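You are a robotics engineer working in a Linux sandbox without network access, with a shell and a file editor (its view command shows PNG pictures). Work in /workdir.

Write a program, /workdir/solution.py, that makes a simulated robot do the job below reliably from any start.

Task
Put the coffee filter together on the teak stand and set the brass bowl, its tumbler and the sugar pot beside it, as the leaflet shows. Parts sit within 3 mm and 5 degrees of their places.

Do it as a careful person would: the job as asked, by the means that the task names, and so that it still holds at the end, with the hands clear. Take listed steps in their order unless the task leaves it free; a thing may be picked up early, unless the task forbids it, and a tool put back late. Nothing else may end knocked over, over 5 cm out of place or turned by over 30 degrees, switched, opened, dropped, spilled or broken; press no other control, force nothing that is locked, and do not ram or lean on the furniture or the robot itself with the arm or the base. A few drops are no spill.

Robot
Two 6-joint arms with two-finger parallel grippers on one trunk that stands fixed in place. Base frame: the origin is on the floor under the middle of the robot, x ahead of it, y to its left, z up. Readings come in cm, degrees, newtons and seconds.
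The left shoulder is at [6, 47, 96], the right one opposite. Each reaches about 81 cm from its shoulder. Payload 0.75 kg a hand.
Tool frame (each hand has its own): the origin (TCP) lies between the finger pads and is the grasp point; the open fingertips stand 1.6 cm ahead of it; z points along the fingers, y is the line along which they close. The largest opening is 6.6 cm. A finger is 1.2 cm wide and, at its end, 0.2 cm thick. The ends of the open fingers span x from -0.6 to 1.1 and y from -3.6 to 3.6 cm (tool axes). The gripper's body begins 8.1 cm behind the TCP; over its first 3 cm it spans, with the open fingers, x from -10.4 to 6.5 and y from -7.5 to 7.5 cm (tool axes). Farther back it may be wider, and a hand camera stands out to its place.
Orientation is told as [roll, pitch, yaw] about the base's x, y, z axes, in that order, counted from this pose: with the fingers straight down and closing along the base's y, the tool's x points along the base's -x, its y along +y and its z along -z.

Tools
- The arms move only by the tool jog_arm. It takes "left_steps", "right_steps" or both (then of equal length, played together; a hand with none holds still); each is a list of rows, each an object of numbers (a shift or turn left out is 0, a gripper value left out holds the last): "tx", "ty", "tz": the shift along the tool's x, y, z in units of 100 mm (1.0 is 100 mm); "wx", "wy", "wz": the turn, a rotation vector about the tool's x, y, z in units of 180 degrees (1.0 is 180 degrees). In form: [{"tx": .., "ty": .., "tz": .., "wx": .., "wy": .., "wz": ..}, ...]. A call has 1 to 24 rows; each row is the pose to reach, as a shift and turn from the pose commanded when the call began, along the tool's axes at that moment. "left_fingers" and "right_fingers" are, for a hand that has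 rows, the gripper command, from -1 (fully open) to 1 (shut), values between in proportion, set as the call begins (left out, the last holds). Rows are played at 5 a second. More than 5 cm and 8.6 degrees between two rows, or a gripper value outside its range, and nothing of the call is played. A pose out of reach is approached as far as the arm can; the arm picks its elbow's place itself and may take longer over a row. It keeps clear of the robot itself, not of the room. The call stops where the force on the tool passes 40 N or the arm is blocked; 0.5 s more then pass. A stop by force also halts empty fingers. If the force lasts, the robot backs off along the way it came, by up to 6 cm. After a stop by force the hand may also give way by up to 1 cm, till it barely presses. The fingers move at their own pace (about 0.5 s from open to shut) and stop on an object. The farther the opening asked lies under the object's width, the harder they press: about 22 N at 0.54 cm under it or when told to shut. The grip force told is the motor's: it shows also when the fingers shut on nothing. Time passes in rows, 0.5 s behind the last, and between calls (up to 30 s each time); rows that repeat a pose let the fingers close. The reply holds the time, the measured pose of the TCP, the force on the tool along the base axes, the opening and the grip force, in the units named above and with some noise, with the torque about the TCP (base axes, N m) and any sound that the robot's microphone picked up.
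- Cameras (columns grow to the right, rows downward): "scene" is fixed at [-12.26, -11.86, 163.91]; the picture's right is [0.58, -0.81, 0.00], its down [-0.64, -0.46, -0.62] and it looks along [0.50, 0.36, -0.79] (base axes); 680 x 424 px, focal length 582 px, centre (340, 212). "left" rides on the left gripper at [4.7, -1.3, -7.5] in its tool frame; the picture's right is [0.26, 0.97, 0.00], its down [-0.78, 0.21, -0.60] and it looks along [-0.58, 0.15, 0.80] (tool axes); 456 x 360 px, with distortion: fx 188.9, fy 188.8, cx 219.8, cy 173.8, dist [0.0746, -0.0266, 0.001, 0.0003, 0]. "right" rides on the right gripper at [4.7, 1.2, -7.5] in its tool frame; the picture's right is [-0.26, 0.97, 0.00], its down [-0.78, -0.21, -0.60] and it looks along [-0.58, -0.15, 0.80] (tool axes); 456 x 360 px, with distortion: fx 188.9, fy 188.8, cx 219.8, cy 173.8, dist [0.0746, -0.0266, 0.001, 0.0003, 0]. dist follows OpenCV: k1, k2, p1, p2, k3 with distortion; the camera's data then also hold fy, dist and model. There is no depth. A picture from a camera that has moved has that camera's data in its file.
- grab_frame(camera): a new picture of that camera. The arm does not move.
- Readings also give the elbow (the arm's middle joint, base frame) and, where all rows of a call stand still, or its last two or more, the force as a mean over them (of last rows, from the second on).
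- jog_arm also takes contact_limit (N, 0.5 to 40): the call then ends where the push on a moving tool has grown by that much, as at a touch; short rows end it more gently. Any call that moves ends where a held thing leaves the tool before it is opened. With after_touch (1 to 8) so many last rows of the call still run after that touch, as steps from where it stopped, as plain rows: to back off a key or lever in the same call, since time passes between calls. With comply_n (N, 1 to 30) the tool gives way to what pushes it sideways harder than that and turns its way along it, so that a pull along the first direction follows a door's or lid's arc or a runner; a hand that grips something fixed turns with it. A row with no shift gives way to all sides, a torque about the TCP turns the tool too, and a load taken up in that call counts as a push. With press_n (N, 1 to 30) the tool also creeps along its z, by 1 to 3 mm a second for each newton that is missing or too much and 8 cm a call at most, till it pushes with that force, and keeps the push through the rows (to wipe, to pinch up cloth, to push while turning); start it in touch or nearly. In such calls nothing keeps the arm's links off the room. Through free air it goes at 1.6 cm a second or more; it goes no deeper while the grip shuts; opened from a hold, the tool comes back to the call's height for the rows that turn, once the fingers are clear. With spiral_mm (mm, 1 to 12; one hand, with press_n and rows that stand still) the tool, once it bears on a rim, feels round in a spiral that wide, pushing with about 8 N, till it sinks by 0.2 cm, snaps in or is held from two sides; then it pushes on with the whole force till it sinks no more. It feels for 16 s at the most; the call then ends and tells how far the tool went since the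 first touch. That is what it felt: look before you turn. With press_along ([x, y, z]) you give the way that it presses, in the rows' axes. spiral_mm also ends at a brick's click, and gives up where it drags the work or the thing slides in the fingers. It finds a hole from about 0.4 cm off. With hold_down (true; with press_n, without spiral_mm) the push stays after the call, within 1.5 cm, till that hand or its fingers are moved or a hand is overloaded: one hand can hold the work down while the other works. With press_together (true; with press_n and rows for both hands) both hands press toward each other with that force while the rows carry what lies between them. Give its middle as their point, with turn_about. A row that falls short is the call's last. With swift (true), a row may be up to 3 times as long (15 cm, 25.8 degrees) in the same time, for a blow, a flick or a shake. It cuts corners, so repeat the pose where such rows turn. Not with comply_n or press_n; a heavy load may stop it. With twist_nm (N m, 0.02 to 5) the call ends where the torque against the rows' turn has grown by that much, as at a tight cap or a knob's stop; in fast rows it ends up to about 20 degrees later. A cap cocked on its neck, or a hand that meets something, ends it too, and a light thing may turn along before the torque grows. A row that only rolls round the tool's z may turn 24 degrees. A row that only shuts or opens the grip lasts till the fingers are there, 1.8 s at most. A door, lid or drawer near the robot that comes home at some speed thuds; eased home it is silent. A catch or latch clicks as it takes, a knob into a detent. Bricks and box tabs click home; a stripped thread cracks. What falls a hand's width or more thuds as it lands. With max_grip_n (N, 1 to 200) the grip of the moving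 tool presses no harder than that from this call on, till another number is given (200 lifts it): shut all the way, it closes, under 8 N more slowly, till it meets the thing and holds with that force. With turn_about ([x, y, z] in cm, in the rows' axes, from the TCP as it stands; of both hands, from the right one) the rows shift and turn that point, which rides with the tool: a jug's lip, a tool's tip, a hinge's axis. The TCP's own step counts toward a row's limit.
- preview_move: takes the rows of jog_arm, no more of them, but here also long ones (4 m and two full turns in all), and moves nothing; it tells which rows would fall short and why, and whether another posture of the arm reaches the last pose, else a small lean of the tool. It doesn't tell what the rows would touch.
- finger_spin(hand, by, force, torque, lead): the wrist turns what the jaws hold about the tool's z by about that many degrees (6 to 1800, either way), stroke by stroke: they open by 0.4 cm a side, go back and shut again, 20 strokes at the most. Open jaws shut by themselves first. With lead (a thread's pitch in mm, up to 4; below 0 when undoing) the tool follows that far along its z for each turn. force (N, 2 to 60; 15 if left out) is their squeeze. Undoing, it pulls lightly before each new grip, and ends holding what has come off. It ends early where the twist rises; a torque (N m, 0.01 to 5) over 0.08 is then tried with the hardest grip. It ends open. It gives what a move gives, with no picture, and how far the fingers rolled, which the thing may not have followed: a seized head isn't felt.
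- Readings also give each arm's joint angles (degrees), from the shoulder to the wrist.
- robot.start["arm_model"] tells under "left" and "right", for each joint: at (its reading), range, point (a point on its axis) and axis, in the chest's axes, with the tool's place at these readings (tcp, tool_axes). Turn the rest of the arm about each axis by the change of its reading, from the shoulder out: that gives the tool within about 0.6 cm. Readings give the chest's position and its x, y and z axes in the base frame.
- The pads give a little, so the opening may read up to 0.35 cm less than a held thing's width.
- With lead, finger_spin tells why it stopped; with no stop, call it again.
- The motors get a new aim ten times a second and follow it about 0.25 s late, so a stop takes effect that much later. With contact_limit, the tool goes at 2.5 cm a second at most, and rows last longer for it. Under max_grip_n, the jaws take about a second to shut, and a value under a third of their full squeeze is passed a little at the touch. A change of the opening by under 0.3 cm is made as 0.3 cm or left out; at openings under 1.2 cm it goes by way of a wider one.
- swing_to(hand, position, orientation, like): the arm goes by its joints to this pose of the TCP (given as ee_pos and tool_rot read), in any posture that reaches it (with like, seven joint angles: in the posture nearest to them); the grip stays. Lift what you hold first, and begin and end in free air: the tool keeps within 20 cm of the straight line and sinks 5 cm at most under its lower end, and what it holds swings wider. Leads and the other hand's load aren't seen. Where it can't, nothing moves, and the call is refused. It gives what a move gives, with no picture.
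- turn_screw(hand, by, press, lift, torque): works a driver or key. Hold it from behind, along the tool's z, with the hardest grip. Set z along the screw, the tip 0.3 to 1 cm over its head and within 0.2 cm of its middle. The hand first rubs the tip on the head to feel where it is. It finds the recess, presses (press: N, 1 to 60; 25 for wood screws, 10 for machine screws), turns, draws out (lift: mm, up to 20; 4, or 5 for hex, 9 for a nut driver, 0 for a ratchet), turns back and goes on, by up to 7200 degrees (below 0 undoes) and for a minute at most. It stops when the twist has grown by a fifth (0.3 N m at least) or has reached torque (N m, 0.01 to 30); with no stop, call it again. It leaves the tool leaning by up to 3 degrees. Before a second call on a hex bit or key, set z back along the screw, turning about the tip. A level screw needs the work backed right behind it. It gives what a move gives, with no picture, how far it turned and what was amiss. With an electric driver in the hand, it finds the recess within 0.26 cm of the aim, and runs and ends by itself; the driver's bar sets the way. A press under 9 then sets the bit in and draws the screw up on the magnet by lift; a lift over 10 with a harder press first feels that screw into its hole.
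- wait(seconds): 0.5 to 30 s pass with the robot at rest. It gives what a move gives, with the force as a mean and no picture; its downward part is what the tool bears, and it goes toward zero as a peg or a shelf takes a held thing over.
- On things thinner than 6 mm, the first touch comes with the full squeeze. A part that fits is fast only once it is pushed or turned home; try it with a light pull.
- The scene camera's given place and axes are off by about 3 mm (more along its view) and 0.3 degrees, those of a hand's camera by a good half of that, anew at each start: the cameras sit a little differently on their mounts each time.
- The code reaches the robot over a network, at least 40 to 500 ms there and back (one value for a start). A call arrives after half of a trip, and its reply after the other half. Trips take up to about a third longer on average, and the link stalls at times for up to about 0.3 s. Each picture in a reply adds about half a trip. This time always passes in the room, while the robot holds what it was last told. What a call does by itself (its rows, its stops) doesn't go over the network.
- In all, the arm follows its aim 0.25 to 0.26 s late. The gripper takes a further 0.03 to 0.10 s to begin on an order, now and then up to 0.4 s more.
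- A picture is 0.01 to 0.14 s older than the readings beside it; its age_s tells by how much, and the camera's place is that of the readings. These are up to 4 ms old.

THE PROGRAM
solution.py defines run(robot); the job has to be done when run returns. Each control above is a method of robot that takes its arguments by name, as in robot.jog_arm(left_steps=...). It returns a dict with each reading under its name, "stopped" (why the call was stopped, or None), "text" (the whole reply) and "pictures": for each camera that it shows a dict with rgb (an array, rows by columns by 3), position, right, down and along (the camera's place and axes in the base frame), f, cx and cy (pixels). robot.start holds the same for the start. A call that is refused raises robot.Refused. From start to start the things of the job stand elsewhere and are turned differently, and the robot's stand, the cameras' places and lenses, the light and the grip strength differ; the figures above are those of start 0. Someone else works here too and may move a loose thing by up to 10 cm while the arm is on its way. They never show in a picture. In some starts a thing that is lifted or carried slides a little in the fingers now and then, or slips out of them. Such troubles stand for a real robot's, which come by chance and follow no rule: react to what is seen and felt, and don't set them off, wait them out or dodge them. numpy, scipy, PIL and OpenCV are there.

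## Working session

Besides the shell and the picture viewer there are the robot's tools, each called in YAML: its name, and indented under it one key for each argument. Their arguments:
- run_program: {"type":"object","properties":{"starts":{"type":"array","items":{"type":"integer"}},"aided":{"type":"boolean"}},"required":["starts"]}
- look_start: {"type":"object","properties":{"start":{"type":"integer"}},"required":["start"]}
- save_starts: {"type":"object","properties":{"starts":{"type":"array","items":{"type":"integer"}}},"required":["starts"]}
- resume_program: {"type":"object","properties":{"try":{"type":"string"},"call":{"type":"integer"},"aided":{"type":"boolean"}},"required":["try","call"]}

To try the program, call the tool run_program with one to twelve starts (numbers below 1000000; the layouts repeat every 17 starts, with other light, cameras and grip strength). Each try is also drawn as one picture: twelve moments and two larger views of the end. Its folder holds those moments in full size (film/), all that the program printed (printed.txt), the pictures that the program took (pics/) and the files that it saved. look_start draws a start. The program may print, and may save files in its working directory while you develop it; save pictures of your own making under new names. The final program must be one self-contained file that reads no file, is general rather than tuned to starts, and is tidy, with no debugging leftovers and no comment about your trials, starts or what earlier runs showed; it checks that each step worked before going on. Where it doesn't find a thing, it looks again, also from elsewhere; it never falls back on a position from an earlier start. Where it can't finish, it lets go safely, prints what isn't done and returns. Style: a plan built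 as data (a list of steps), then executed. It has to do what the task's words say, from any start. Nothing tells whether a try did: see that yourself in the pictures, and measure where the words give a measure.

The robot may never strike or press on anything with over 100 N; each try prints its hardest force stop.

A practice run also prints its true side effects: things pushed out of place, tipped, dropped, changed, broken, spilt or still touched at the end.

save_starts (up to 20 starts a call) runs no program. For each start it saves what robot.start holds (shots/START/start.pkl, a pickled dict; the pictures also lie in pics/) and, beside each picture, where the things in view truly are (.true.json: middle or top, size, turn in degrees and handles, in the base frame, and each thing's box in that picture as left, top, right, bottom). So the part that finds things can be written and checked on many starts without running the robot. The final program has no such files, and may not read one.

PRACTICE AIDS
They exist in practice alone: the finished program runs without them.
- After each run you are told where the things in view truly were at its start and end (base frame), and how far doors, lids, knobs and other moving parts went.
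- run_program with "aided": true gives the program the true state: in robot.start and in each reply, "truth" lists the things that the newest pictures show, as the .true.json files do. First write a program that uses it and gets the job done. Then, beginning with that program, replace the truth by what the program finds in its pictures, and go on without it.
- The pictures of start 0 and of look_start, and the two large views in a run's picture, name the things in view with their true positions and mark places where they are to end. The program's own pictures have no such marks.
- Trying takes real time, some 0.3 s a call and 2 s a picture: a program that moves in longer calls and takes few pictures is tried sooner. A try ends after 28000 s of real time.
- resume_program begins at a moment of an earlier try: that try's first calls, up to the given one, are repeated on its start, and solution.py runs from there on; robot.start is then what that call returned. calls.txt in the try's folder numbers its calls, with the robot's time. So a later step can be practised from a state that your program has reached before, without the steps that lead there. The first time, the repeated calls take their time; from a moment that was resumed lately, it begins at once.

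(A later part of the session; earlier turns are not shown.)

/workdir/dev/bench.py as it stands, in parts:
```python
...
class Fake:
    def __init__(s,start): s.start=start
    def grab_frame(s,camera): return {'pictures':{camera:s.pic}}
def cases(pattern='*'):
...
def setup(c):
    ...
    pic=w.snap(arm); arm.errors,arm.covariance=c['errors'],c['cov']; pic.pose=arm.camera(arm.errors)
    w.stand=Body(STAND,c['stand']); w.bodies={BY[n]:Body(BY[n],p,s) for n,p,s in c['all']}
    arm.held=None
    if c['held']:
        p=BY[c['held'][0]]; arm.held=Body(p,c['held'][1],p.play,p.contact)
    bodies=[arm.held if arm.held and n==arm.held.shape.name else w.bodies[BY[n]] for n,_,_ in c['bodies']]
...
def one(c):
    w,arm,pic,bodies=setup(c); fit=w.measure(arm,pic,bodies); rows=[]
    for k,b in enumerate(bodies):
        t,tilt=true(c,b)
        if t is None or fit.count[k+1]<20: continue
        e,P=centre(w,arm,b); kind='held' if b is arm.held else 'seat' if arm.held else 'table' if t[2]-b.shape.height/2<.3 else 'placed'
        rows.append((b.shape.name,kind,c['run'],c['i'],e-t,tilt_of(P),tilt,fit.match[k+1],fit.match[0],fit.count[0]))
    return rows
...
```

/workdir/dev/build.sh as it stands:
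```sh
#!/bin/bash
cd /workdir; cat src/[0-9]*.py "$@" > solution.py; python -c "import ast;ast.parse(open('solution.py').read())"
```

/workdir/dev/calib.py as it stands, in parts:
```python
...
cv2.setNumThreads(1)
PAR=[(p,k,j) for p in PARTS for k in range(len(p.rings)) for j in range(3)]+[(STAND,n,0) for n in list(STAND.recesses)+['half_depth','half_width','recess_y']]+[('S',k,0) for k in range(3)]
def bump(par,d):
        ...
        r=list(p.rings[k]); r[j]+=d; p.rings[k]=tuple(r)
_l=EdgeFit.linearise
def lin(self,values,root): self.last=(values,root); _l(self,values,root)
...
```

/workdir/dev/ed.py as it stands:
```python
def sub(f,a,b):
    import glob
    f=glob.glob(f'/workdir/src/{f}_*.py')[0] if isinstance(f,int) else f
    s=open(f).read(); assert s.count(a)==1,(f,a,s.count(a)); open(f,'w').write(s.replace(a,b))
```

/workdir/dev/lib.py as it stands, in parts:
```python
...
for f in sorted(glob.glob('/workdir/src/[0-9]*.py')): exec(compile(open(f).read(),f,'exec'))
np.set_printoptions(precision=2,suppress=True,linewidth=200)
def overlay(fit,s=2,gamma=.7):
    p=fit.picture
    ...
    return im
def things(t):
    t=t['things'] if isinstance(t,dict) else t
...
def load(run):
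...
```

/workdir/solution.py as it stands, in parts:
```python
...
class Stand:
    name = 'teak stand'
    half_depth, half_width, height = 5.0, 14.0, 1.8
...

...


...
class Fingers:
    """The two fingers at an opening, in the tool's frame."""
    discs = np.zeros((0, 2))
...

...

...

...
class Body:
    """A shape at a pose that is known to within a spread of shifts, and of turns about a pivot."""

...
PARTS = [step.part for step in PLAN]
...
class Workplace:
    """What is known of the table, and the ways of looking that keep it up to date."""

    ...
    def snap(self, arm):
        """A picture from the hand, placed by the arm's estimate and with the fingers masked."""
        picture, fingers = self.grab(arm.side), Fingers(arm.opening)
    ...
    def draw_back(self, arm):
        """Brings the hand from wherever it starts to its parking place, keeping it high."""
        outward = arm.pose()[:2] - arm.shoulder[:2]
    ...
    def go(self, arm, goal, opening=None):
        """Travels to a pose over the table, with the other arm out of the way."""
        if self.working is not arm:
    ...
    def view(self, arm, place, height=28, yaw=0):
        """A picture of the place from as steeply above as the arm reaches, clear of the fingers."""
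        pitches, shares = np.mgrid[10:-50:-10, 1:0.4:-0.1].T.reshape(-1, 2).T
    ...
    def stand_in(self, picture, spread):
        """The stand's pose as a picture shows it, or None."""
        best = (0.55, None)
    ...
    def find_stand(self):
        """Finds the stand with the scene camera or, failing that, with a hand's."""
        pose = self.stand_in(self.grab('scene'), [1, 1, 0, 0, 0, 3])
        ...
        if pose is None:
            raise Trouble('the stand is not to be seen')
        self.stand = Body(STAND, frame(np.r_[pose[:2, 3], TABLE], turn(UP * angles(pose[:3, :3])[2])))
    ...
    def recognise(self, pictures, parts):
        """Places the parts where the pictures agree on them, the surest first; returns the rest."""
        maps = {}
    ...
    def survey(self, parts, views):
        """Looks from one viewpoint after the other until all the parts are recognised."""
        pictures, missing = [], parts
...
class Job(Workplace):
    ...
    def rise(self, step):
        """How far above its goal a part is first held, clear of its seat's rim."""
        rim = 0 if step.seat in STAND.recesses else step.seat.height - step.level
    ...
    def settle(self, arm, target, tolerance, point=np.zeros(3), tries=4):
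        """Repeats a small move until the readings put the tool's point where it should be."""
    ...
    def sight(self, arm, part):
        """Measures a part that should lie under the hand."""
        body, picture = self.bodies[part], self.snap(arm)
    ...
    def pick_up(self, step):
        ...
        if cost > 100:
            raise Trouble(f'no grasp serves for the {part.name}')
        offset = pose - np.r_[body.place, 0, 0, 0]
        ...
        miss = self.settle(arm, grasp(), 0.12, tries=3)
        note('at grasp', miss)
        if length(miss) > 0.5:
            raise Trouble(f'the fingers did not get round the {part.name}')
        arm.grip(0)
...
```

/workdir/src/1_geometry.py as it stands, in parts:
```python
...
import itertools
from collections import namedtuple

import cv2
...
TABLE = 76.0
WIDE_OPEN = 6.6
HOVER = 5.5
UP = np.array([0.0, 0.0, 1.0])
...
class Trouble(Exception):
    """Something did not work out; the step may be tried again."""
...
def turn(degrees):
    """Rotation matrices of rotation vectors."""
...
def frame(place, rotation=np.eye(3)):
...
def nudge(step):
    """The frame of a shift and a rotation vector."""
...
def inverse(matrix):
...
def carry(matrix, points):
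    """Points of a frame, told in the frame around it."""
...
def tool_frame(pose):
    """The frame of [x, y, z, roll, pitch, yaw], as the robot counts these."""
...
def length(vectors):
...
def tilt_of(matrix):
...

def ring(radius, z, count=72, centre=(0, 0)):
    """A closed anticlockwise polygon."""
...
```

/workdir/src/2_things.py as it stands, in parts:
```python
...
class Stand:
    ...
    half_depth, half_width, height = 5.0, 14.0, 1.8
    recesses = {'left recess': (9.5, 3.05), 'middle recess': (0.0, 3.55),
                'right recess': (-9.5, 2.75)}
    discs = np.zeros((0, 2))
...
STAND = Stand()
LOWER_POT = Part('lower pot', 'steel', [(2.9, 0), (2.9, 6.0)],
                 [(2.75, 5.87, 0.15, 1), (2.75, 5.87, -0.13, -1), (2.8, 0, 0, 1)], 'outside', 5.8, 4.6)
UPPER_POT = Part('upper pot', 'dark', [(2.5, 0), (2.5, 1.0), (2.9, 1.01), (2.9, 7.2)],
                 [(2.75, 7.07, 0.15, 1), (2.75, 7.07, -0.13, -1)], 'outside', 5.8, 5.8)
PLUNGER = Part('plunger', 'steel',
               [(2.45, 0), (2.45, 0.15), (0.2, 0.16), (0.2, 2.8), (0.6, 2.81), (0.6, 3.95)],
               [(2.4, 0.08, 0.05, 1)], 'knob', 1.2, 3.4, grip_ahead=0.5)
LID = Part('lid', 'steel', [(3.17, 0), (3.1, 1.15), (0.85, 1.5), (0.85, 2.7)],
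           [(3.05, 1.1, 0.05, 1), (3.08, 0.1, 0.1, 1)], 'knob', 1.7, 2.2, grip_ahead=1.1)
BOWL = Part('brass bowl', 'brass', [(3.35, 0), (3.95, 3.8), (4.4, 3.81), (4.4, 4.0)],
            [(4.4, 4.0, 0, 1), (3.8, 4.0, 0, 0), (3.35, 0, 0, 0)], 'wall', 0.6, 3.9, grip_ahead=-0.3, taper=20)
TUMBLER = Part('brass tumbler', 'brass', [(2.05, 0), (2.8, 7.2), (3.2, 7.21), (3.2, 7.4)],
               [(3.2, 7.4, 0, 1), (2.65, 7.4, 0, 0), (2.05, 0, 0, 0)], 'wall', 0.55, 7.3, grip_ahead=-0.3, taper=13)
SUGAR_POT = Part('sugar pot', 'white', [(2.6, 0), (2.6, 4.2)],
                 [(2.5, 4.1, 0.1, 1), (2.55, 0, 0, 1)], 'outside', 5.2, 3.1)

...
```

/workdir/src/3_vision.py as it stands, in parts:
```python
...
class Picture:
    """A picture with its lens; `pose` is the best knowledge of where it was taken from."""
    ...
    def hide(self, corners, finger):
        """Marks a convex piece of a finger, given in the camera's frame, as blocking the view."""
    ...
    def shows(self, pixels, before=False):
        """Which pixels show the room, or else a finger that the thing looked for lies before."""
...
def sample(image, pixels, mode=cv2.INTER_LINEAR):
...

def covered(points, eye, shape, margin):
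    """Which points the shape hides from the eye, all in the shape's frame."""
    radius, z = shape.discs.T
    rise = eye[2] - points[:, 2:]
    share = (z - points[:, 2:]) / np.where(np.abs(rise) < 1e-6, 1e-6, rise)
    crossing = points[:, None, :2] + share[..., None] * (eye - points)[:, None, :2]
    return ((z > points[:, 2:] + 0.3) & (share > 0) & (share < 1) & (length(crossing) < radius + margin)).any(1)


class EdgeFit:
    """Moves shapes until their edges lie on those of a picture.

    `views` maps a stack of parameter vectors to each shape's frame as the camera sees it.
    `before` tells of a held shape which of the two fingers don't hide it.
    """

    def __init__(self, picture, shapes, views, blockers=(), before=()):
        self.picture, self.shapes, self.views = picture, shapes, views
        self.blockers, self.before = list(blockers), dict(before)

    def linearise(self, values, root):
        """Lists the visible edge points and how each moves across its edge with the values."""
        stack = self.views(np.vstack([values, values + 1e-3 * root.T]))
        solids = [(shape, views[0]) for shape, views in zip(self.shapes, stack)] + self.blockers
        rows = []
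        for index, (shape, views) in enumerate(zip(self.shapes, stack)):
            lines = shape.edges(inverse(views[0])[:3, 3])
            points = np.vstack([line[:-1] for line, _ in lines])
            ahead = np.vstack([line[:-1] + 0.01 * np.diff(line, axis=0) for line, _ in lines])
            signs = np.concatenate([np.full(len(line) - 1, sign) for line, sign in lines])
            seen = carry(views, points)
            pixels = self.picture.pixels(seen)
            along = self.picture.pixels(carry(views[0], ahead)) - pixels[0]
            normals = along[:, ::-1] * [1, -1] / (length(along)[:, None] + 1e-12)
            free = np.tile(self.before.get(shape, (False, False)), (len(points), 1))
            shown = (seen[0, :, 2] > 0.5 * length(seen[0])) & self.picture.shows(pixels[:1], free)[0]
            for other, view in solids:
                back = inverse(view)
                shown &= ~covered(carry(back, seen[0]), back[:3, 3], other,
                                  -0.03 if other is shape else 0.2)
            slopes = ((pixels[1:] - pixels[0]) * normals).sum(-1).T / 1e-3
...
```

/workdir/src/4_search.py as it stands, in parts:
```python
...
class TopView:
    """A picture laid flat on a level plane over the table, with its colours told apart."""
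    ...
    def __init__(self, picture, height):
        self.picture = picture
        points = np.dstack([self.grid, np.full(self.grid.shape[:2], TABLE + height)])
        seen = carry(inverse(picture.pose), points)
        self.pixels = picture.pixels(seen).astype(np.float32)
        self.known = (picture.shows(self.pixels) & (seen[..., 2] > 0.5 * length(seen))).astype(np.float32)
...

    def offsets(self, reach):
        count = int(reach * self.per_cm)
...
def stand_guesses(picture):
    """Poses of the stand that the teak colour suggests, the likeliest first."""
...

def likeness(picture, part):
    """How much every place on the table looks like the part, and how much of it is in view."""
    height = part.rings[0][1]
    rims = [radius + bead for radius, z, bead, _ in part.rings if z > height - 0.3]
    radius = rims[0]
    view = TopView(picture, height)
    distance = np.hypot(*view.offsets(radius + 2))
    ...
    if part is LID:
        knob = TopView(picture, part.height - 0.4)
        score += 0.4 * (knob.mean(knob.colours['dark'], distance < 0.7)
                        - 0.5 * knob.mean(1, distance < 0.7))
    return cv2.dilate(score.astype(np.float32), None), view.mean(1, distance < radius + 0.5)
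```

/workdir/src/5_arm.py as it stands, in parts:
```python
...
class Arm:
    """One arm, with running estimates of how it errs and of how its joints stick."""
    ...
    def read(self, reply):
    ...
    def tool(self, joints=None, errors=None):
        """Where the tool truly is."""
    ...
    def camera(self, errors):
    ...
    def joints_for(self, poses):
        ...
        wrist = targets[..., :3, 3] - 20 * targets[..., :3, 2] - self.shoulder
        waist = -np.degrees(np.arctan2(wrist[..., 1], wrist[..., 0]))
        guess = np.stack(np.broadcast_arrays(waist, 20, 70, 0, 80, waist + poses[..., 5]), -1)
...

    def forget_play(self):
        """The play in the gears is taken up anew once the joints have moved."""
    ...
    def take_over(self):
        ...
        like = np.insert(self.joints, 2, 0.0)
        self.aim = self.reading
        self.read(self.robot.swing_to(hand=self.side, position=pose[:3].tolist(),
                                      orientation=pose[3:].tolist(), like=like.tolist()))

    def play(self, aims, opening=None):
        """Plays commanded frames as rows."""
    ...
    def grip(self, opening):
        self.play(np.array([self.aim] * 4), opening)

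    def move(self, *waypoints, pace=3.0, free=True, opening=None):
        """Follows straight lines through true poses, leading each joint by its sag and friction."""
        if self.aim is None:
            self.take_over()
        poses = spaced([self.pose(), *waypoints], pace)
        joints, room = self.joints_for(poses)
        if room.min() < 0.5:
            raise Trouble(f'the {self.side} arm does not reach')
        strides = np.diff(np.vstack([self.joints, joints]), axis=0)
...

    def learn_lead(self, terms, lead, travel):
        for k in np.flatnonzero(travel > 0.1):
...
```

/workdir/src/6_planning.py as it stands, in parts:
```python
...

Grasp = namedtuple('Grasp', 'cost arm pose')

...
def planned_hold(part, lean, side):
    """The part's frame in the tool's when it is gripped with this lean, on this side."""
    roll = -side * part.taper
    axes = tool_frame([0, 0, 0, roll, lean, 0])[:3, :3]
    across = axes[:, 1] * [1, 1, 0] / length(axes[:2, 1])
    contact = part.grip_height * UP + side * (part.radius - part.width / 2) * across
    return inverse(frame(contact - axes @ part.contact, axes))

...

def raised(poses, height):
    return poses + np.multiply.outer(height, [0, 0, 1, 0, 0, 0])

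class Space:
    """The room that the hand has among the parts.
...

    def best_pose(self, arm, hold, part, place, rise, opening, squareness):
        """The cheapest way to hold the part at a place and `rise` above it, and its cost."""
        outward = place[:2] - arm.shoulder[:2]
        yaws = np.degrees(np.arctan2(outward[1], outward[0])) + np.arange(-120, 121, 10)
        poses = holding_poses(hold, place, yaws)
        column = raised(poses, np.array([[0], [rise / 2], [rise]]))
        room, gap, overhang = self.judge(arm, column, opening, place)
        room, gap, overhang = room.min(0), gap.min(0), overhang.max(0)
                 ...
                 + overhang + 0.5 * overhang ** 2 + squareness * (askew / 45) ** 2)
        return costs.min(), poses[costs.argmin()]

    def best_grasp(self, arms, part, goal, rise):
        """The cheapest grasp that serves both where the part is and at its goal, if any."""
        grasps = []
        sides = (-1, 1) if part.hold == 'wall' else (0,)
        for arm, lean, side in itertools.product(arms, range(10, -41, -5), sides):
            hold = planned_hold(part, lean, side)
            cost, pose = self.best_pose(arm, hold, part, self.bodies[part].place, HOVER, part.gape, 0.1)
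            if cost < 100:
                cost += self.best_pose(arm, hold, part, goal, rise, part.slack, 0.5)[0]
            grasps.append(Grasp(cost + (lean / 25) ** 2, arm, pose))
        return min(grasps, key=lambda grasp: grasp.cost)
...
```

```bash
cd /workdir/dev; python - <<'E'
from ed import sub
sub(2,"[(2.75, 5.87, 0.15, 1), (2.75, 5.87, -0.13, -1), (2.8, 0, 0, 1)]","[(2.8, 5.92, 0.08, 1), (2.67, 5.92, -0.06, -1), (2.85, 0.05, 0, 1)]")
sub(2,"[(2.75, 7.07, 0.15, 1), (2.75, 7.07, -0.13, -1)]","[(2.8, 7.14, 0.08, 1), (2.66, 7.14, -0.06, -1)]")
sub(2,"[(2.4, 0.08, 0.05, 1)]","[(2.41, 0.22, 0.05, 1)]")
sub(2,"[(3.05, 1.1, 0.05, 1), (3.08, 0.1, 0.1, 1)]","[(3.03, 1.1, 0.05, 1), (3.1, 0.2, 0.08, 1)]")
sub(2,"[(4.4, 4.0, 0, 1), (3.8, 4.0, 0, 0), (3.35, 0, 0, 0)]","[(4.4, 4.0, 0, 1), (3.86, 3.97, 0, 0), (3.39, 0.07, 0, 0)]")
sub(2,"[(3.2, 7.4, 0, 1), (2.65, 7.4, 0, 0), (2.05, 0, 0, 0)]","[(3.2, 7.4, 0, 1), (2.73, 7.38, 0, 0), (2.05, 0.03, 0, 0)]")
sub(2,"[(2.5, 4.1, 0.1, 1), (2.55, 0, 0, 1)]","[(2.5, 4.13, 0.1, 1), (2.58, 0.05, 0, 1)]")
sub(2,"""{'left recess': (9.5, 3.05), 'middle recess': (0.0, 3.55),
                'right recess': (-9.5, 2.75)}""","""{'left recess': (9.56, 3.09), 'middle recess': (0.0, 3.58),
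                'right recess': (-9.56, 2.78)}""")
s=open('calib.py').read()
s=s.replace("['half_depth','half_width','recess_y']]","['half_depth','half_width','recess_y','x0','x1','x2','y0','y1','y2','dz']]")
s=s.replace("_l=EdgeFit.linearise","""_e=Stand.edges
for k in 'x0 x1 x2 y0 y1 y2 dz'.split(): setattr(STAND,k,0.)
def edges(s,eye):
    L=_e(s,eye); return [(l+[getattr(s,f'x{k}'),getattr(s,f'y{k}'),s.dz],g) if k<3 else (l,g) for k,(l,g) in enumerate(L)]
if '-x' in sys.argv: Stand.edges=edges
_l=EdgeFit.linearise""")
s+="print({k:round(getattr(STAND,k),3) for k in 'x0 x1 x2 y0 y1 y2 dz'.split()})\n"
open('calib.py','w').write(s)
E
export OMP_NUM_THREADS=1 OPENBLAS_NUM_THREADS=1; python calib.py '01*' -x; python bench.py '*' '011*'
```

```text
154 step 0.032 S [ 0.07 -0.02 -0.  ]
156 step 0.028 S [ 0.07 -0.02 -0.  ]
157 step 0.025 S [ 0.07 -0.02 -0.  ]
lower pot [(2.85, 5.92, 0.03, 1), (2.67, 5.91, -0.06, -1), (2.9, 0.12, 0.01, 1)]
upper pot [(2.85, 7.18, 0.03, 1), (2.64, 7.17, -0.06, -1)]
plunger [(2.41, 0.29, 0.05, 1)]
lid [(3.02, 1.13, 0.06, 1), (3.11, 0.24, 0.07, 1)]
brass bowl [(4.41, 3.98, -0.0, 1), (3.88, 3.95, -0.03, 0), (3.4, 0.14, -0.01, 0)]
brass tumbler [(3.19, 7.4, -0.0, 1), (2.75, 7.37, -0.02, 0), (2.05, 0.06, -0.0, 0)]
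sugar pot [(2.5, 4.11, 0.09, 1), (2.6, 0.1, -0.0, 1)]
{'left recess': array([9.58, 3.11]), 'middle recess': array([0.  , 3.58]), 'right recess': array([-9.58,  2.77])} 4.989965838616704 13.99846288021556
{'x0': np.float64(-0.003), 'x1': np.float64(-0.031), 'x2': np.float64(-0.047), 'y0': np.float64(-0.006), 'y1': np.float64(-0.037), 'y2': np.float64(-0.028), 'dz': np.float64(-0.055)}
lower pot held   12 mean [ 0.13 -0.01  0.01] sd [0.04 0.05 0.03] max 0.22 tilt 0.4 match 0.66 0.57
lower pot seat   12 mean [ 0.04 -0.05  0.  ] sd [0.04 0.03 0.  ] max 0.15 tilt 0.0 match 0.61 0.25
lower pot placed 3 mean [ 0.02 -0.07  0.  ] sd [0.02 0.01 0.01] max 0.10 tilt 0.5 match 0.78 0.74
upper pot table  6 mean [ 0.07 -0.09  0.01] sd [0.03 0.03 0.01] max 0.15 tilt 0.0 match 0.75 0.72
upper pot held   15 mean [ 0.17 -0.06 -0.04] sd [0.06 0.04 0.08] max 0.27 tilt 0.5 match 0.72 0.61
upper pot seat   12 mean [ 0.11 -0.09 -0.  ] sd [0.02 0.03 0.01] max 0.17 tilt 0.3 match 0.63 0.02
upper pot placed 3 mean [ 0.12 -0.11 -0.06] sd [0.05 0.01 0.02] max 0.17 tilt 0.5 match 0.80 0.77
plunger   table  8 mean [ 0.14 -0.   -0.01] sd [0.07 0.02 0.01] max 0.26 tilt 0.0 match 0.80 0.79
plunger   held   6 mean [ 0.07 -0.11  0.01] sd [0.03 0.03 0.06] max 0.19 tilt 1.8 match 0.75 0.68
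lid       table  6 mean [ 0.06 -0.08  0.05] sd [0.01 0.05 0.  ] max 0.13 tilt 0.0 match 0.80 0.78
lid       held   10 mean [ 0.14 -0.06 -0.06] sd [0.04 0.04 0.05] max 0.22 tilt 0.3 match 0.74 0.65
lid       placed 3 mean [ 0.1  -0.05 -0.01] sd [0.04 0.03 0.07] max 0.17 tilt 0.5 match 0.73 0.71
rass bowl table  2 mean [-0.02  0.26  0.01] sd [0.05 0.13 0.  ] max 0.40 tilt 0.0 match 0.68 0.67
rass bowl held   11 mean [0.05 0.09 0.06] sd [0.1  0.07 0.16] max 0.42 tilt 0.7 match 0.67 0.55
rass bowl seat   6 mean [ 0.1   0.06 -0.01] sd [0.01 0.02 0.01] max 0.13 tilt 0.0 match 0.70 0.65
rass bowl placed 2 mean [ 0.12  0.12 -0.12] sd [0.   0.01 0.01] max 0.22 tilt 0.5 match 0.65 0.63
s tumbler table  4 mean [0.08 0.02 0.  ] sd [0.01 0.02 0.01] max 0.11 tilt 0.0 match 0.71 0.70
s tumbler held   7 mean [ 0.08  0.06 -0.02] sd [0.04 0.03 0.06] max 0.20 tilt 0.5 match 0.73 0.65
s tumbler placed 2 mean [ 0.1   0.02 -0.02] sd [0.01 0.01 0.01] max 0.11 tilt 0.1 match 0.76 0.75
sugar pot table  4 mean [0.11 0.03 0.01] sd [0.06 0.04 0.01] max 0.13 tilt 0.0 match 0.71 0.67
sugar pot held   8 mean [ 0.09  0.06 -0.  ] sd [0.04 0.05 0.06] max 0.24 tilt 0.3 match 0.67 0.58
sugar pot placed 2 mean [ 0.09  0.06 -0.05] sd [0.07 0.   0.02] max 0.18 tilt 0.8 match 0.71 0.66
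```

```bash
cd /workdir/dev; python - <<'E'
from ed import sub
sub(2,"""{'left recess': (9.56, 3.09), 'middle recess': (0.0, 3.58),
                'right recess': (-9.56, 2.78)}""","""{'left recess': (9.6, 3.1), 'middle recess': (0.0, 3.58),
                'right recess': (-9.6, 2.78)}""")
sub(2,"ring(radius, self.height, 60, (0, y))","ring(radius, self.height - 0.05, 60, (0, y))")
E
cat > x1.py <<'E'

def _probe(self, arm, step):
    base=arm.pose()
    def tell(tag):
        r=self.robot.grab_frame(camera='scene'); T=r['truth']; T=T['things'] if isinstance(T,dict) else T
        print(tag,np.round(arm.pose()-base,2)[:3],[(t['name'][:9],t['centre'],t.get('tilt')) for t in T if t['name'] in('empty lower pot','teak coffee stand')])
    for d in ([.35,0],[-.35,0],[0,0],[0,.35],[0,-.35],[0,0],[-1,0],[-2,0],[-3,0]):
        for _ in range(2): arm.move(base+[*d,0,0,0,0],pace=.3,free=False)
        tell(d)
    raise Trouble('probe done')
Job.let_go=_probe
E
./build.sh dev/x1.py dev/logger.py
```

```text
(no output)
```

run_program:
  starts: [7]
  aided: true

```text
start 7: the program ran to its end; ended at 43 s after 20 calls; force stops 0; side effects: none; picture: runs/012_start7/film.png
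truly, at the start (base frame, cm): empty lower pot middle [43.3, 22.5, 79.0], turned -170.0 degrees; upper coffee pot middle [34.0, 20.8, 79.6], turned -90.0 degrees; coffee plunger middle [33.0, 13.3, 78.0], turned -4.0 degrees; filter lid middle [33.6, 3.7, 77.3], turned -83.0 degrees; brass bowl middle [45.7, -18.2, 78.0], turned -93.0 degrees; brass tumbler middle [34.5, -7.3, 79.7], turned -82.0 degrees; sugar pot middle [32.7, -15.9, 78.1], turned 88.0 degrees; cucumber round middle [35.8, -29.3, 77.5], turned 52.0 degrees; tomato ketchup bottle flip lid middle [57.5, 5.0, 96.0], turned to -0.0 degrees (shut 0.0, open 150.0); teak coffee stand middle [45.5, 2.3, 76.9], turned -90.0 degrees; tomato round middle [43.2, -33.0, 77.6], turned 134.0 degrees; small steel dip bowl middle [56.2, -15.0, 77.8], turned 90.0 degrees; cucumber round middle [35.8, -36.8, 77.5], turned 115.0 degrees; tomato ketchup bottle middle [57.5, 5.0, 85.8], turned 82.0 degrees; dial middle [56.0, 18.0, 80.8], turned to 0.0 degrees (shut 0.0, open 355.0); tiny steel salt bowl middle [59.8, -4.5, 77.4], turned 90.0 degrees
truly, at the end (base frame, cm): empty lower pot middle [48.7, 20.6, 79.0], turned -169.0 degrees; upper coffee pot middle [34.0, 20.8, 79.6], turned -90.0 degrees; coffee plunger middle [33.0, 13.3, 78.0], turned -4.0 degrees; filter lid middle [33.6, 3.7, 77.3], turned -83.0 degrees; brass bowl middle [45.7, -18.2, 78.0], turned -93.0 degrees; brass tumbler middle [34.5, -7.3, 79.7], turned -82.0 degrees; sugar pot middle [32.7, -15.9, 78.1], turned 88.0 degrees; dial middle [56.0, 18.0, 80.8], turned to 0.0 degrees (shut 0.0, open 355.0); kitchen timer middle [56.0, 18.0, 77.7], turned 90.0 degrees; teak coffee stand middle [45.5, 2.3, 76.9], turned -90.0 degrees;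 tomato ketchup bottle middle [57.5, 5.0, 85.8], turned 82.0 degrees; tomato ketchup bottle flip lid middle [57.5, 5.0, 96.0], turned to -0.0 degrees (shut 0.0, open 150.0); leaflet middle [39.4, 48.5, 89.3], turned -90.0 degrees; lunch box lid middle [72.0, 22.3, 82.7], turned to -0.0 degrees (shut 0.0, open 105.0); lunch box middle [72.0, 22.0, 78.2], turned 178.0 degrees; tiny steel salt bowl middle [59.8, -4.5, 77.4], turned 90.0 degrees
truly, parts that move: tomato ketchup bottle flip lid turns from 0 (shut) to 150 (open) degrees: -0 at the start, -0 to -0 on the way, -0 at the end; dial turns from 0 (shut) to 355 (open) degrees: 0 at the start, 0 to 0 on the way, 0 at the end; lunch box lid turns from 0 (shut) to 105 (open) degrees: -0 at the start, -0 to -0 on the way, -0 at the end
Traceback (most recent call last):
  File "solution.py", line 1124, in run
    try: _run(log)
         ~~~~^^^^^
  File "solution.py", line 1093, in run
    Job(robot).carry_out(PLAN)
    ~~~~~~~~~~~~~~~~~~~~^^^^^^
  File "solution.py", line 1084, in carry_out
    self.put_down(self.pick_up(step), step)
                  ~~~~~~~~~~~~^^^^^^
  File "solution.py", line 1007, in pick_up
    self.sight(arm, part)
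    ~~~~~~~~~~^^^^^^^^^^^
  File "solution.py", line 993, in sight
    raise Trouble(f'the {part.name} is not where it was')
<run_path>.Trouble: the lower pot is not where it was
```

run_program:
  starts: [4]
  aided: true

```text
start 4: the program ran to its end; ended at 97 s after 67 calls; force stops 0; side effects: cf lower is still touched; picture: runs/013_start4/film.png
truly, at the start (base frame, cm): empty lower pot middle [45.0, 21.9, 79.0], turned -83.0 degrees; upper coffee pot middle [30.2, 22.6, 79.6], turned -13.0 degrees; coffee plunger middle [29.7, 12.5, 78.0], turned 10.0 degrees; filter lid middle [33.2, 1.2, 77.3], turned -85.0 degrees; brass bowl middle [45.0, -17.7, 78.0], turned -90.0 degrees; brass tumbler middle [33.6, -8.1, 79.7], turned -96.0 degrees; sugar pot middle [32.6, -18.4, 78.1], turned -46.0 degrees; tomato ketchup bottle flip lid middle [57.5, 5.0, 96.0], turned to -0.0 degrees (shut 0.0, open 150.0); teak coffee stand middle [45.5, 2.3, 76.9], turned -90.0 degrees; tomato ketchup bottle middle [57.5, 5.0, 85.8], turned 82.0 degrees; cucumber round middle [35.8, -29.3, 77.5], turned 52.0 degrees; dial middle [56.0, 18.0, 80.8], turned to 0.0 degrees (shut 0.0, open 355.0); kitchen timer middle [56.0, 18.0, 77.7], turned 90.0 degrees; cucumber round middle [35.8, -36.8, 77.5], turned 115.0 degrees; tomato round middle [43.2, -33.0, 77.6], turned 134.0 degrees; leaflet middle [39.6, 48.7, 89.3], turned -89.0 degrees
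truly, at the end (base frame, cm): empty lower pot middle [42.5, 12.1, 80.0], turned -131.0 degrees; upper coffee pot middle [30.2, 22.6, 79.6], turned -13.0 degrees; coffee plunger middle [29.7, 12.5, 78.0], turned 10.0 degrees; filter lid middle [33.2, 1.2, 77.3], turned -85.0 degrees; brass bowl middle [45.0, -17.7, 78.0], turned -90.0 degrees; brass tumbler middle [33.6, -8.1, 79.7], turned -96.0 degrees; sugar pot middle [32.6, -18.4, 78.1], turned -46.0 degrees; teak coffee stand middle [43.7, 2.5, 76.9], turned -83.0 degrees; dial middle [56.0, 18.0, 80.8], turned to 0.0 degrees (shut 0.0, open 355.0); kitchen timer middle [56.0, 18.0, 77.7], turned 90.0 degrees; tomato ketchup bottle middle [57.5, 5.0, 85.8], turned 82.0 degrees; tomato ketchup bottle flip lid middle [57.5, 5.0, 96.0], turned to -0.0 degrees (shut 0.0, open 150.0); tiny steel salt bowl middle [59.8, -4.5, 77.4], turned 90.0 degrees; small steel dip bowl middle [56.2, -15.0, 77.8], turned 90.0 degrees; lunch box lid middle [72.0, 22.3, 82.7], turned to -0.0 degrees (shut 0.0, open 105.0); lunch box middle [72.0, 22.0, 78.2], turned 178.0 degrees
truly, parts that move: tomato ketchup bottle flip lid turns from 0 (shut) to 150 (open) degrees: -0 at the start, -0 to -0 on the way, -0 at the end; dial turns from 0 (shut) to 355 (open) degrees: 0 at the start, 0 to 0 on the way, 0 at the end; lunch box lid turns from 0 (shut) to 105 (open) degrees: -0 at the start, -0 to -0 on the way, -0 at the end
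[0.35, 0] [ 0.3  -0.04 -0.01] [('empty low', [45.7, 11.8, 80.0], 0), ('teak coff', [45.6, 2.3, 76.9], 0)]
[-0.35, 0] [-0.15  0.14 -0.01] [('empty low', [45.3, 12.0, 80.0], 0), ('teak coff', [45.4, 2.3, 76.9], 0)]
[0, 0] [-0.05  0.03 -0.02] [('empty low', [45.4, 11.9, 80.0], 0), ('teak coff', [45.4, 2.3, 76.9], 0)]
[0, 0.35] [-0.12  0.18  0.  ] [('empty low', [45.3, 12.0, 80.0], 0), ('teak coff', [45.4, 2.3, 76.9], 0)]
[0, -0.35] [ 0.05 -0.04  0.01] [('empty low', [45.5, 11.8, 80.0], 0), ('teak coff', [45.4, 2.3, 76.9], 0)]
[0, 0] [ 0.02  0.01 -0.01] [('empty low', [45.4, 11.9, 80.0], 0), ('teak coff', [45.5, 2.3, 76.9], 0)]
[-1, 0] [-0.8   0.12 -0.02] [('empty low', [44.6, 12.0, 80.0], 0), ('teak coff', [45.0, 2.4, 76.9], 0)]
[-2, 0] [-1.73  0.18  0.02] [('empty low', [43.7, 12.0, 80.0], 0), ('teak coff', [44.5, 2.5, 76.9], 0)]
[-3, 0] [-2.98  0.19  0.04] [('empty low', [42.5, 12.1, 80.0], 0), ('teak coff', [43.7, 2.5, 76.9], 0)]
Traceback (most recent call last):
  File "solution.py", line 1124, in run
    try: _run(log)
         ~~~~^^^^^
  File "solution.py", line 1093, in run
    Job(robot).carry_out(PLAN)
    ~~~~~~~~~~~~~~~~~~~~^^^^^^
  File "solution.py", line 1084, in carry_out
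    self.put_down(self.pick_up(step), step)
    ~~~~~~~~~~~~~^^^^^^^^^^^^^^^^^^^^^^^^^^
  File "solution.py", line 1063, in put_down
    self.let_go(arm, step)
    ~~~~~~~~~~~^^^^^^^^^^^
  File "solution.py", line 1103, in _probe
    raise Trouble('probe done')
<run_path>.Trouble: probe done
```

```bash
cd /workdir/dev; python - <<'E'
from lib import *
D=load('012_start7')
for i,(n,k,r) in enumerate(D['calls']):
    t=things(r['truth']).get('empty lower pot') if r.get('truth') else None
    print(i,n,r.get('clock'),r.get('left_ee_pos'),t and t['centre'])
E
cp -r /workdir/src /workdir/dev/src_v1
```

```text
0 swing_to 0.8 [31.11, 16.91, 105.74] [43.3, 22.5, 79.0]
1 jog_arm 5.4 [31.12, 16.91, 105.74] [43.3, 22.5, 79.0]
2 swing_to 6.2 [31.16, 16.84, 105.48] [43.3, 22.5, 79.0]
3 jog_arm 10.2 [25.01, 42.06, 109.49] [43.3, 22.5, 79.0]
4 grab_frame None None [43.3, 22.5, 79.0]
5 jog_arm 13.2 [25.04, 42.07, 109.54] [43.3, 22.5, 79.0]
6 jog_arm 16.1 [25.08, 42.07, 109.56] [43.3, 22.5, 79.0]
7 grab_frame None None [43.3, 22.5, 79.0]
8 jog_arm 19.2 [25.1, 42.07, 109.59] [43.3, 22.5, 79.0]
9 grab_frame None None [43.3, 22.5, 79.0]
10 jog_arm 22.6 [25.12, 42.08, 109.6] [43.3, 22.5, 79.0]
11 jog_arm 25.0 [25.12, 42.07, 109.62] [43.3, 22.5, 79.0]
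12 jog_arm 27.4 [25.08, 26.96, 109.65] [43.3, 22.5, 79.0]
13 jog_arm 30.2 [40.4, 15.63, 106.28] [43.3, 22.5, 79.0]
14 grab_frame None None [43.3, 22.5, 79.0]
15 jog_arm 33.3 [32.88, 2.13, 102.9] [43.3, 22.5, 79.0]
16 grab_frame None None [43.3, 22.5, 79.0]
17 jog_arm 41.5 [43.33, 22.76, 86.88] [48.7, 20.6, 79.0]
18 jog_arm 42.5 [43.38, 22.8, 86.26] [48.7, 20.6, 79.0]
19 grab_frame None None [48.7, 20.6, 79.0]
```

```bash
cd /workdir && cat > src/2_things.py <<'E'
# ------------------------------------------------------------------------------------ things
# A shape tells its edges as seen from an eye: pairs of a polyline and a sign, which is 1 where
# the side to the left of the line is the brighter one, -1 where it is darker, 0 if unknown.
# Its discs, as (radius, height), hide what lies behind them.

class Stand:
    name = 'teak stand'
    half_depth, half_width, height = 5.0, 14.0, 1.8
    recesses = {'left': (9.6, 3.1), 'middle': (0.0, 3.58), 'right': (-9.6, 2.78)}
    discs, floor = np.zeros((0, 2)), np.inf

    def edges(self, eye):
        corners = np.array([[-1, -1, 1], [1, -1, 1], [1, 1, 1], [-1, 1, 1]]) * [
            self.half_depth, self.half_width, self.height]
        lines = [(ring(radius, self.height - 0.05, 60, (0, y)), -1)
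                 for y, radius in self.recesses.values()]
        for start, end in zip(corners, np.roll(corners, -1, 0)):
            line = np.linspace(start, end, int(2.2 * length(end - start)))
            outward = np.cross(end - start, UP) / length(end - start)
            rays = eye - line
            face = self.height * (rays @ outward) / length(rays) ** 2
            if face.mean() < 0.002 or face.mean() > 0.018:
                lines.append((line, 1))
        return lines


class Grip:
    """How a part is held: by its outside, knob or wall, which is `width` wide, at a height on
    the part and so far ahead of the TCP.  Fingers rolled by `roll` touch a wall under its lip too.
    """
    PLAY = {'outside': [0.25, 0.04, 0.25, 0.4, 2, 0.4], 'knob': [0.2, 0.05, 0.2, 1.2, 2, 1.2],
            'wall': [0.25, 0.08, 0.25, 3, 3, 2]}

    def __init__(self, kind, width, height, ahead=0.0, roll=0.0):
        self.kind, self.width, self.height, self.roll = kind, width, height, roll
        self.contact, self.play = np.array([0.28, 0, ahead]), self.PLAY[kind]
        self.gape, self.slack = np.minimum(width + np.array([2.0, 1.0]) + roll / 15, WIDE_OPEN)

    def before_fingers(self, points, side):
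        """For points of a part held on this side of the TCP: which finger can't hide them."""
        if self.kind == 'wall':
            return np.tile([side > 0, side < 0], (len(points), 1))
        return np.tile((points[:, 2:] > self.height) | (self.kind == 'outside'), 2)


class Part:
    """A turned part, which is recognised where its likeness is at least `sure`.

    `profile` lists (radius, height) and `rings` (radius, height, bead, sign), where a bead is the
    radius of a rolled edge, negative for its inner outline.  One sees in down to `floor`.
    """

    def __init__(self, name, colour, sure, grip, profile, rings, floor=np.inf):
        self.name, self.colour, self.sure, self.grip = name, colour, sure, grip
        self.rings, self.floor = rings, floor
        profile = np.array(profile, float)
        self.radius, self.height = profile.max(0)
        self.clearance = self.height - grip.height - grip.contact[2] + 2.4
        self.discs = np.vstack([np.linspace(a, b, 2 + int(b[1] - a[1]))
                                for a, b in zip(profile, profile[1:])])

    def edges(self, eye):
        lines = []
        for radius, z, bead, sign in self.rings:
            line = ring(radius, z, int(12 + 22 * radius))
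            outward = np.cross(np.cross(UP, line), eye - line)
            lines.append((line + bead * outward / length(outward)[:, None], sign))
        return lines


class Fingers:
    """The two fingers at an opening, in the tool's frame."""
    discs, floor = np.zeros((0, 2)), np.inf
    outline = np.array([[[1.85, 2.2, -3.4], [0.8, 0.15, 1.6]],
                        [[0.8, 0.02, 1.6], [-0.2, 0.02, 1.6]],
                        [[-0.2, 0.03, 1.6], [-1.1, 0.12, -5.4]]])
    blade = np.array([[x, y, z] for x, z, thick in ((0.8, 1.6, 0.2), (-0.2, 1.6, 0.2),
                                                    (2.15, -5, 2.9), (-1.25, -5.8, 2.9))
                      for y in (0, thick)])
    root = np.array([[x, y, z] for y in (0, 2.9) for x, z in (
        (2.3, -4.4), (2.9, -5.2), (2.9, -6.2), (-1.3, -5.8), (-1.3, -8.5), (2, -8))])

    def __init__(self, opening):
        self.opening = opening

    def on_side(self, points, side):
        return (points + [0, self.opening / 2, 0]) * [1, side, 1]

    def edges(self, eye):
        return [(np.linspace(*self.on_side(edge, side), count)[2:-1], -side) for side in (-1, 1)
                for edge, count in zip(self.outline, (30, 12, 30))]

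    def hulls(self, side):
        return [self.on_side(hull, side) for hull in (self.blade, self.root)]


class Body:
    """A shape at a pose that is known to within a spread of shifts, and of turns about a pivot."""

    def __init__(self, shape, pose, spread, pivot=None):
        self.shape, self.pose, self.spread, self.pivot = shape, pose, spread, pivot

    @property
    def place(self):
        return self.pose[:3, 3]

    def moved(self, step):
        pivot = self.place if self.pivot is None else self.pivot
        return frame(pivot) @ nudge(step) @ frame(-pivot) @ self.pose


STAND = Stand()
LOWER_POT = Part('lower pot', 'steel', 0.6, Grip('outside', 5.8, 4.6),
                 profile=[(2.9, 0), (2.9, 6.0)],
                 rings=[(2.82, 5.92, 0.06, 1), (2.67, 5.92, -0.06, -1), (2.88, 0.08, 0, 1)])
UPPER_POT = Part('upper pot', 'dark', 0.6, Grip('outside', 5.8, 5.8),
                 profile=[(2.5, 0), (2.5, 1.0), (2.9, 1.01), (2.9, 7.2)],
                 rings=[(2.82, 7.15, 0.06, 1), (2.66, 7.15, -0.06, -1)], floor=2.5)
PLUNGER = Part('plunger', 'steel', 0.8, Grip('knob', 1.2, 3.4, ahead=0.5),
               profile=[(2.45, 0), (2.45, 0.25), (0.2, 0.26), (0.2, 2.8), (0.6, 2.81), (0.6, 3.95)],
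               rings=[(2.41, 0.25, 0.05, 1), (0.56, 3.95, 0, 1)])
LID = Part('lid', 'steel', 0.7, Grip('knob', 1.7, 2.2, ahead=1.1),
           profile=[(3.17, 0), (3.1, 1.15), (0.85, 1.5), (0.85, 2.7)],
           rings=[(3.03, 1.12, 0.05, 1), (3.1, 0.22, 0.08, 1)])
BOWL = Part('brass bowl', 'brass', 0.6, Grip('wall', 0.6, 3.9, ahead=-0.3, roll=20),
            profile=[(3.35, 0), (3.95, 3.8), (4.4, 3.81), (4.4, 4.0)],
            rings=[(4.4, 4.0, 0, 1), (3.86, 3.97, 0, 0), (3.4, 0.1, 0, 0)])
TUMBLER = Part('brass tumbler', 'brass', 0.6, Grip('wall', 0.55, 7.3, ahead=-0.3, roll=13),
               profile=[(2.05, 0), (2.8, 7.2), (3.2, 7.21), (3.2, 7.4)],
               rings=[(3.2, 7.4, 0, 1), (2.73, 7.38, 0, 0), (2.05, 0.04, 0, 0)])
SUGAR_POT = Part('sugar pot', 'white', 0.8, Grip('outside', 5.2, 3.1),
                 profile=[(2.6, 0), (2.6, 4.2)],
                 rings=[(2.5, 4.12, 0.1, 1), (2.59, 0.08, 0, 1)])

# Each step sets a part into a recess of the stand, or onto the `seat` that stands in that recess.
# Its foot ends `level` above the table and is guided for the last `depth` of the way down.
Step = namedtuple('Step', 'part recess seat level depth')
PLAN = [Step(LOWER_POT, 'left', None, level=1.0, depth=0.8),
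        Step(UPPER_POT, 'left', LOWER_POT, level=6.0, depth=1.0),
        Step(PLUNGER, 'left', UPPER_POT, level=9.0, depth=4.2),
        Step(LID, 'left', UPPER_POT, level=12.25, depth=0.95),
        Step(BOWL, 'middle', None, level=1.0, depth=0.8),
        Step(TUMBLER, 'middle', BOWL, level=1.4, depth=0.0),
        Step(SUGAR_POT, 'right', None, level=1.0, depth=0.8)]


E
python - <<'E'
s=open('/workdir/src/3_vision.py').read()
s=s[:s.index('def covered(')]+'''def covered(points, eye, shape, margin):
    """Which points the shape hides from the eye, all in the shape's frame."""
    radius, z = shape.discs.T
    rise = eye[2] - points[:, 2:]
    share = (z - points[:, 2:]) / np.where(np.abs(rise) < 1e-6, 1e-6, rise)
    crossing = points[:, None, :2] + share[..., None] * (eye - points)[:, None, :2]
    beyond = length(crossing) - radius
    between = (z > points[:, 2:] + 0.3) & (share > 0) & (share < 1)
    looks_in = (points[:, 2] > shape.floor) & ~(between & (beyond > -0.3)).any(1)
    return (between & (beyond < margin)).any(1) & ~looks_in


class EdgeFit:
    """Moves a shape until its edges lie on those of a picture.

    `view` maps a stack of parameter vectors to the shape's frames as the camera sees them, and
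    `blockers` lists other shapes with such a frame.  A `held` shape is partly before the fingers.
    Afterwards `count` tells how many edge points show and `match` how well they fit, from 0 to 1.
    """

    def __init__(self, picture, shape, view, blockers=(), held=None):
        self.picture, self.shape, self.view = picture, shape, view
        self.blockers, self.held = blockers, held
        self.match, self.count = 0.0, 0

    def linearise(self, values, root):
        """Lists the visible edge points and how each moves across its edge with the values."""
        views = self.view(np.vstack([values, values + 1e-3 * root.T]))
        eye = inverse(views[0])[:3, 3]
        lines = self.shape.edges(eye)
        points = np.vstack([line[:-1] for line, _ in lines])
        ahead = np.vstack([line[:-1] + 0.01 * np.diff(line, axis=0) for line, _ in lines])
        signs = np.concatenate([np.full(len(line) - 1, sign) for line, sign in lines])
        before = (self.shape.grip.before_fingers(points, self.held.place[1]) if self.held
                  else np.zeros((len(points), 2), bool))
        seen = carry(views, points)
        pixels = self.picture.pixels(seen)
        along = self.picture.pixels(carry(views[0], ahead)) - pixels[0]
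        normals = along[:, ::-1] * [1, -1] / (length(along)[:, None] + 1e-12)
        slopes = ((pixels[1:] - pixels[0]) * normals).sum(-1).T / 1e-3
        shown = ((seen[0, :, 2] > 0.5 * length(seen[0])) & self.picture.shows(pixels[:1], before)[0]
                 & ~covered(points, eye, self.shape, -0.03))
        for other, view in self.blockers:
            back = inverse(view)
            shown &= ~covered(carry(back, seen[0]), back[:3, 3], other, 0.2)
        self.at, self.normals, self.slopes, self.signs, self.before = (
            column[shown] for column in (pixels[0], normals, slopes, signs, before))

    def contrast(self, reach):
        """The edge strength at half-pixel offsets across each edge point."""
        offsets = np.arange(-reach - 0.75, reach + 0.76, 0.5)
        across = self.at[:, None] + offsets[:, None] * self.normals[:, None]
        sideways = 1.2 * self.normals[:, None, ::-1] * [1, -1]
        tone = sum(sample(self.picture.tone, across + k * sideways, cv2.INTER_CUBIC)
                   for k in (-1, 0, 1))
        slope = (tone[:, 3:] - tone[:, :-3]) / 4.5
        usable = self.picture.shows((across[:, 3:] + across[:, :-3]) / 2, self.before[:, None])
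        usable &= self.signs[:, None] * slope[..., 1] >= 0
        return offsets[:-3] + 0.75, length(slope) * usable

    def search(self, scale, start):
        """Samples ever narrower clouds of changes for the one with the most edge under it."""
        reach = 3 * scale * np.percentile(length(self.slopes), 90)
        _, weights, axes = np.linalg.svd(self.slopes, full_matrices=False)
        axes = axes[scale * weights > 0.15 * np.sqrt(len(self.at))]
        if reach < 3 or not len(axes):
            return 0
        offsets, strength = self.contrast(int(min(reach, 45)) + 2)
        strength = strength / (strength + 0.5)
        slopes, rows = self.slopes @ axes.T, np.arange(len(self.at))
        mean, cloud = np.zeros(len(axes)), np.eye(len(axes)) * scale ** 2
        random = np.random.default_rng(0)
        for _ in range(8):
            blur = np.sqrt(np.median(((slopes @ cloud) * slopes).sum(1)))
            smooth = gaussian_filter1d(strength, max(0.5, 0.5 * blur), axis=1)
            trials = random.multivariate_normal(mean, cloud, 2000)
            columns = np.clip(((trials @ slopes.T - offsets[0]) * 2).round(), 0, len(offsets) - 1)
            scores = smooth[rows, columns.astype(int)].sum(1)
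            costs = 0.3 * (length(start + trials @ axes) / max(scale, 1)) ** 2
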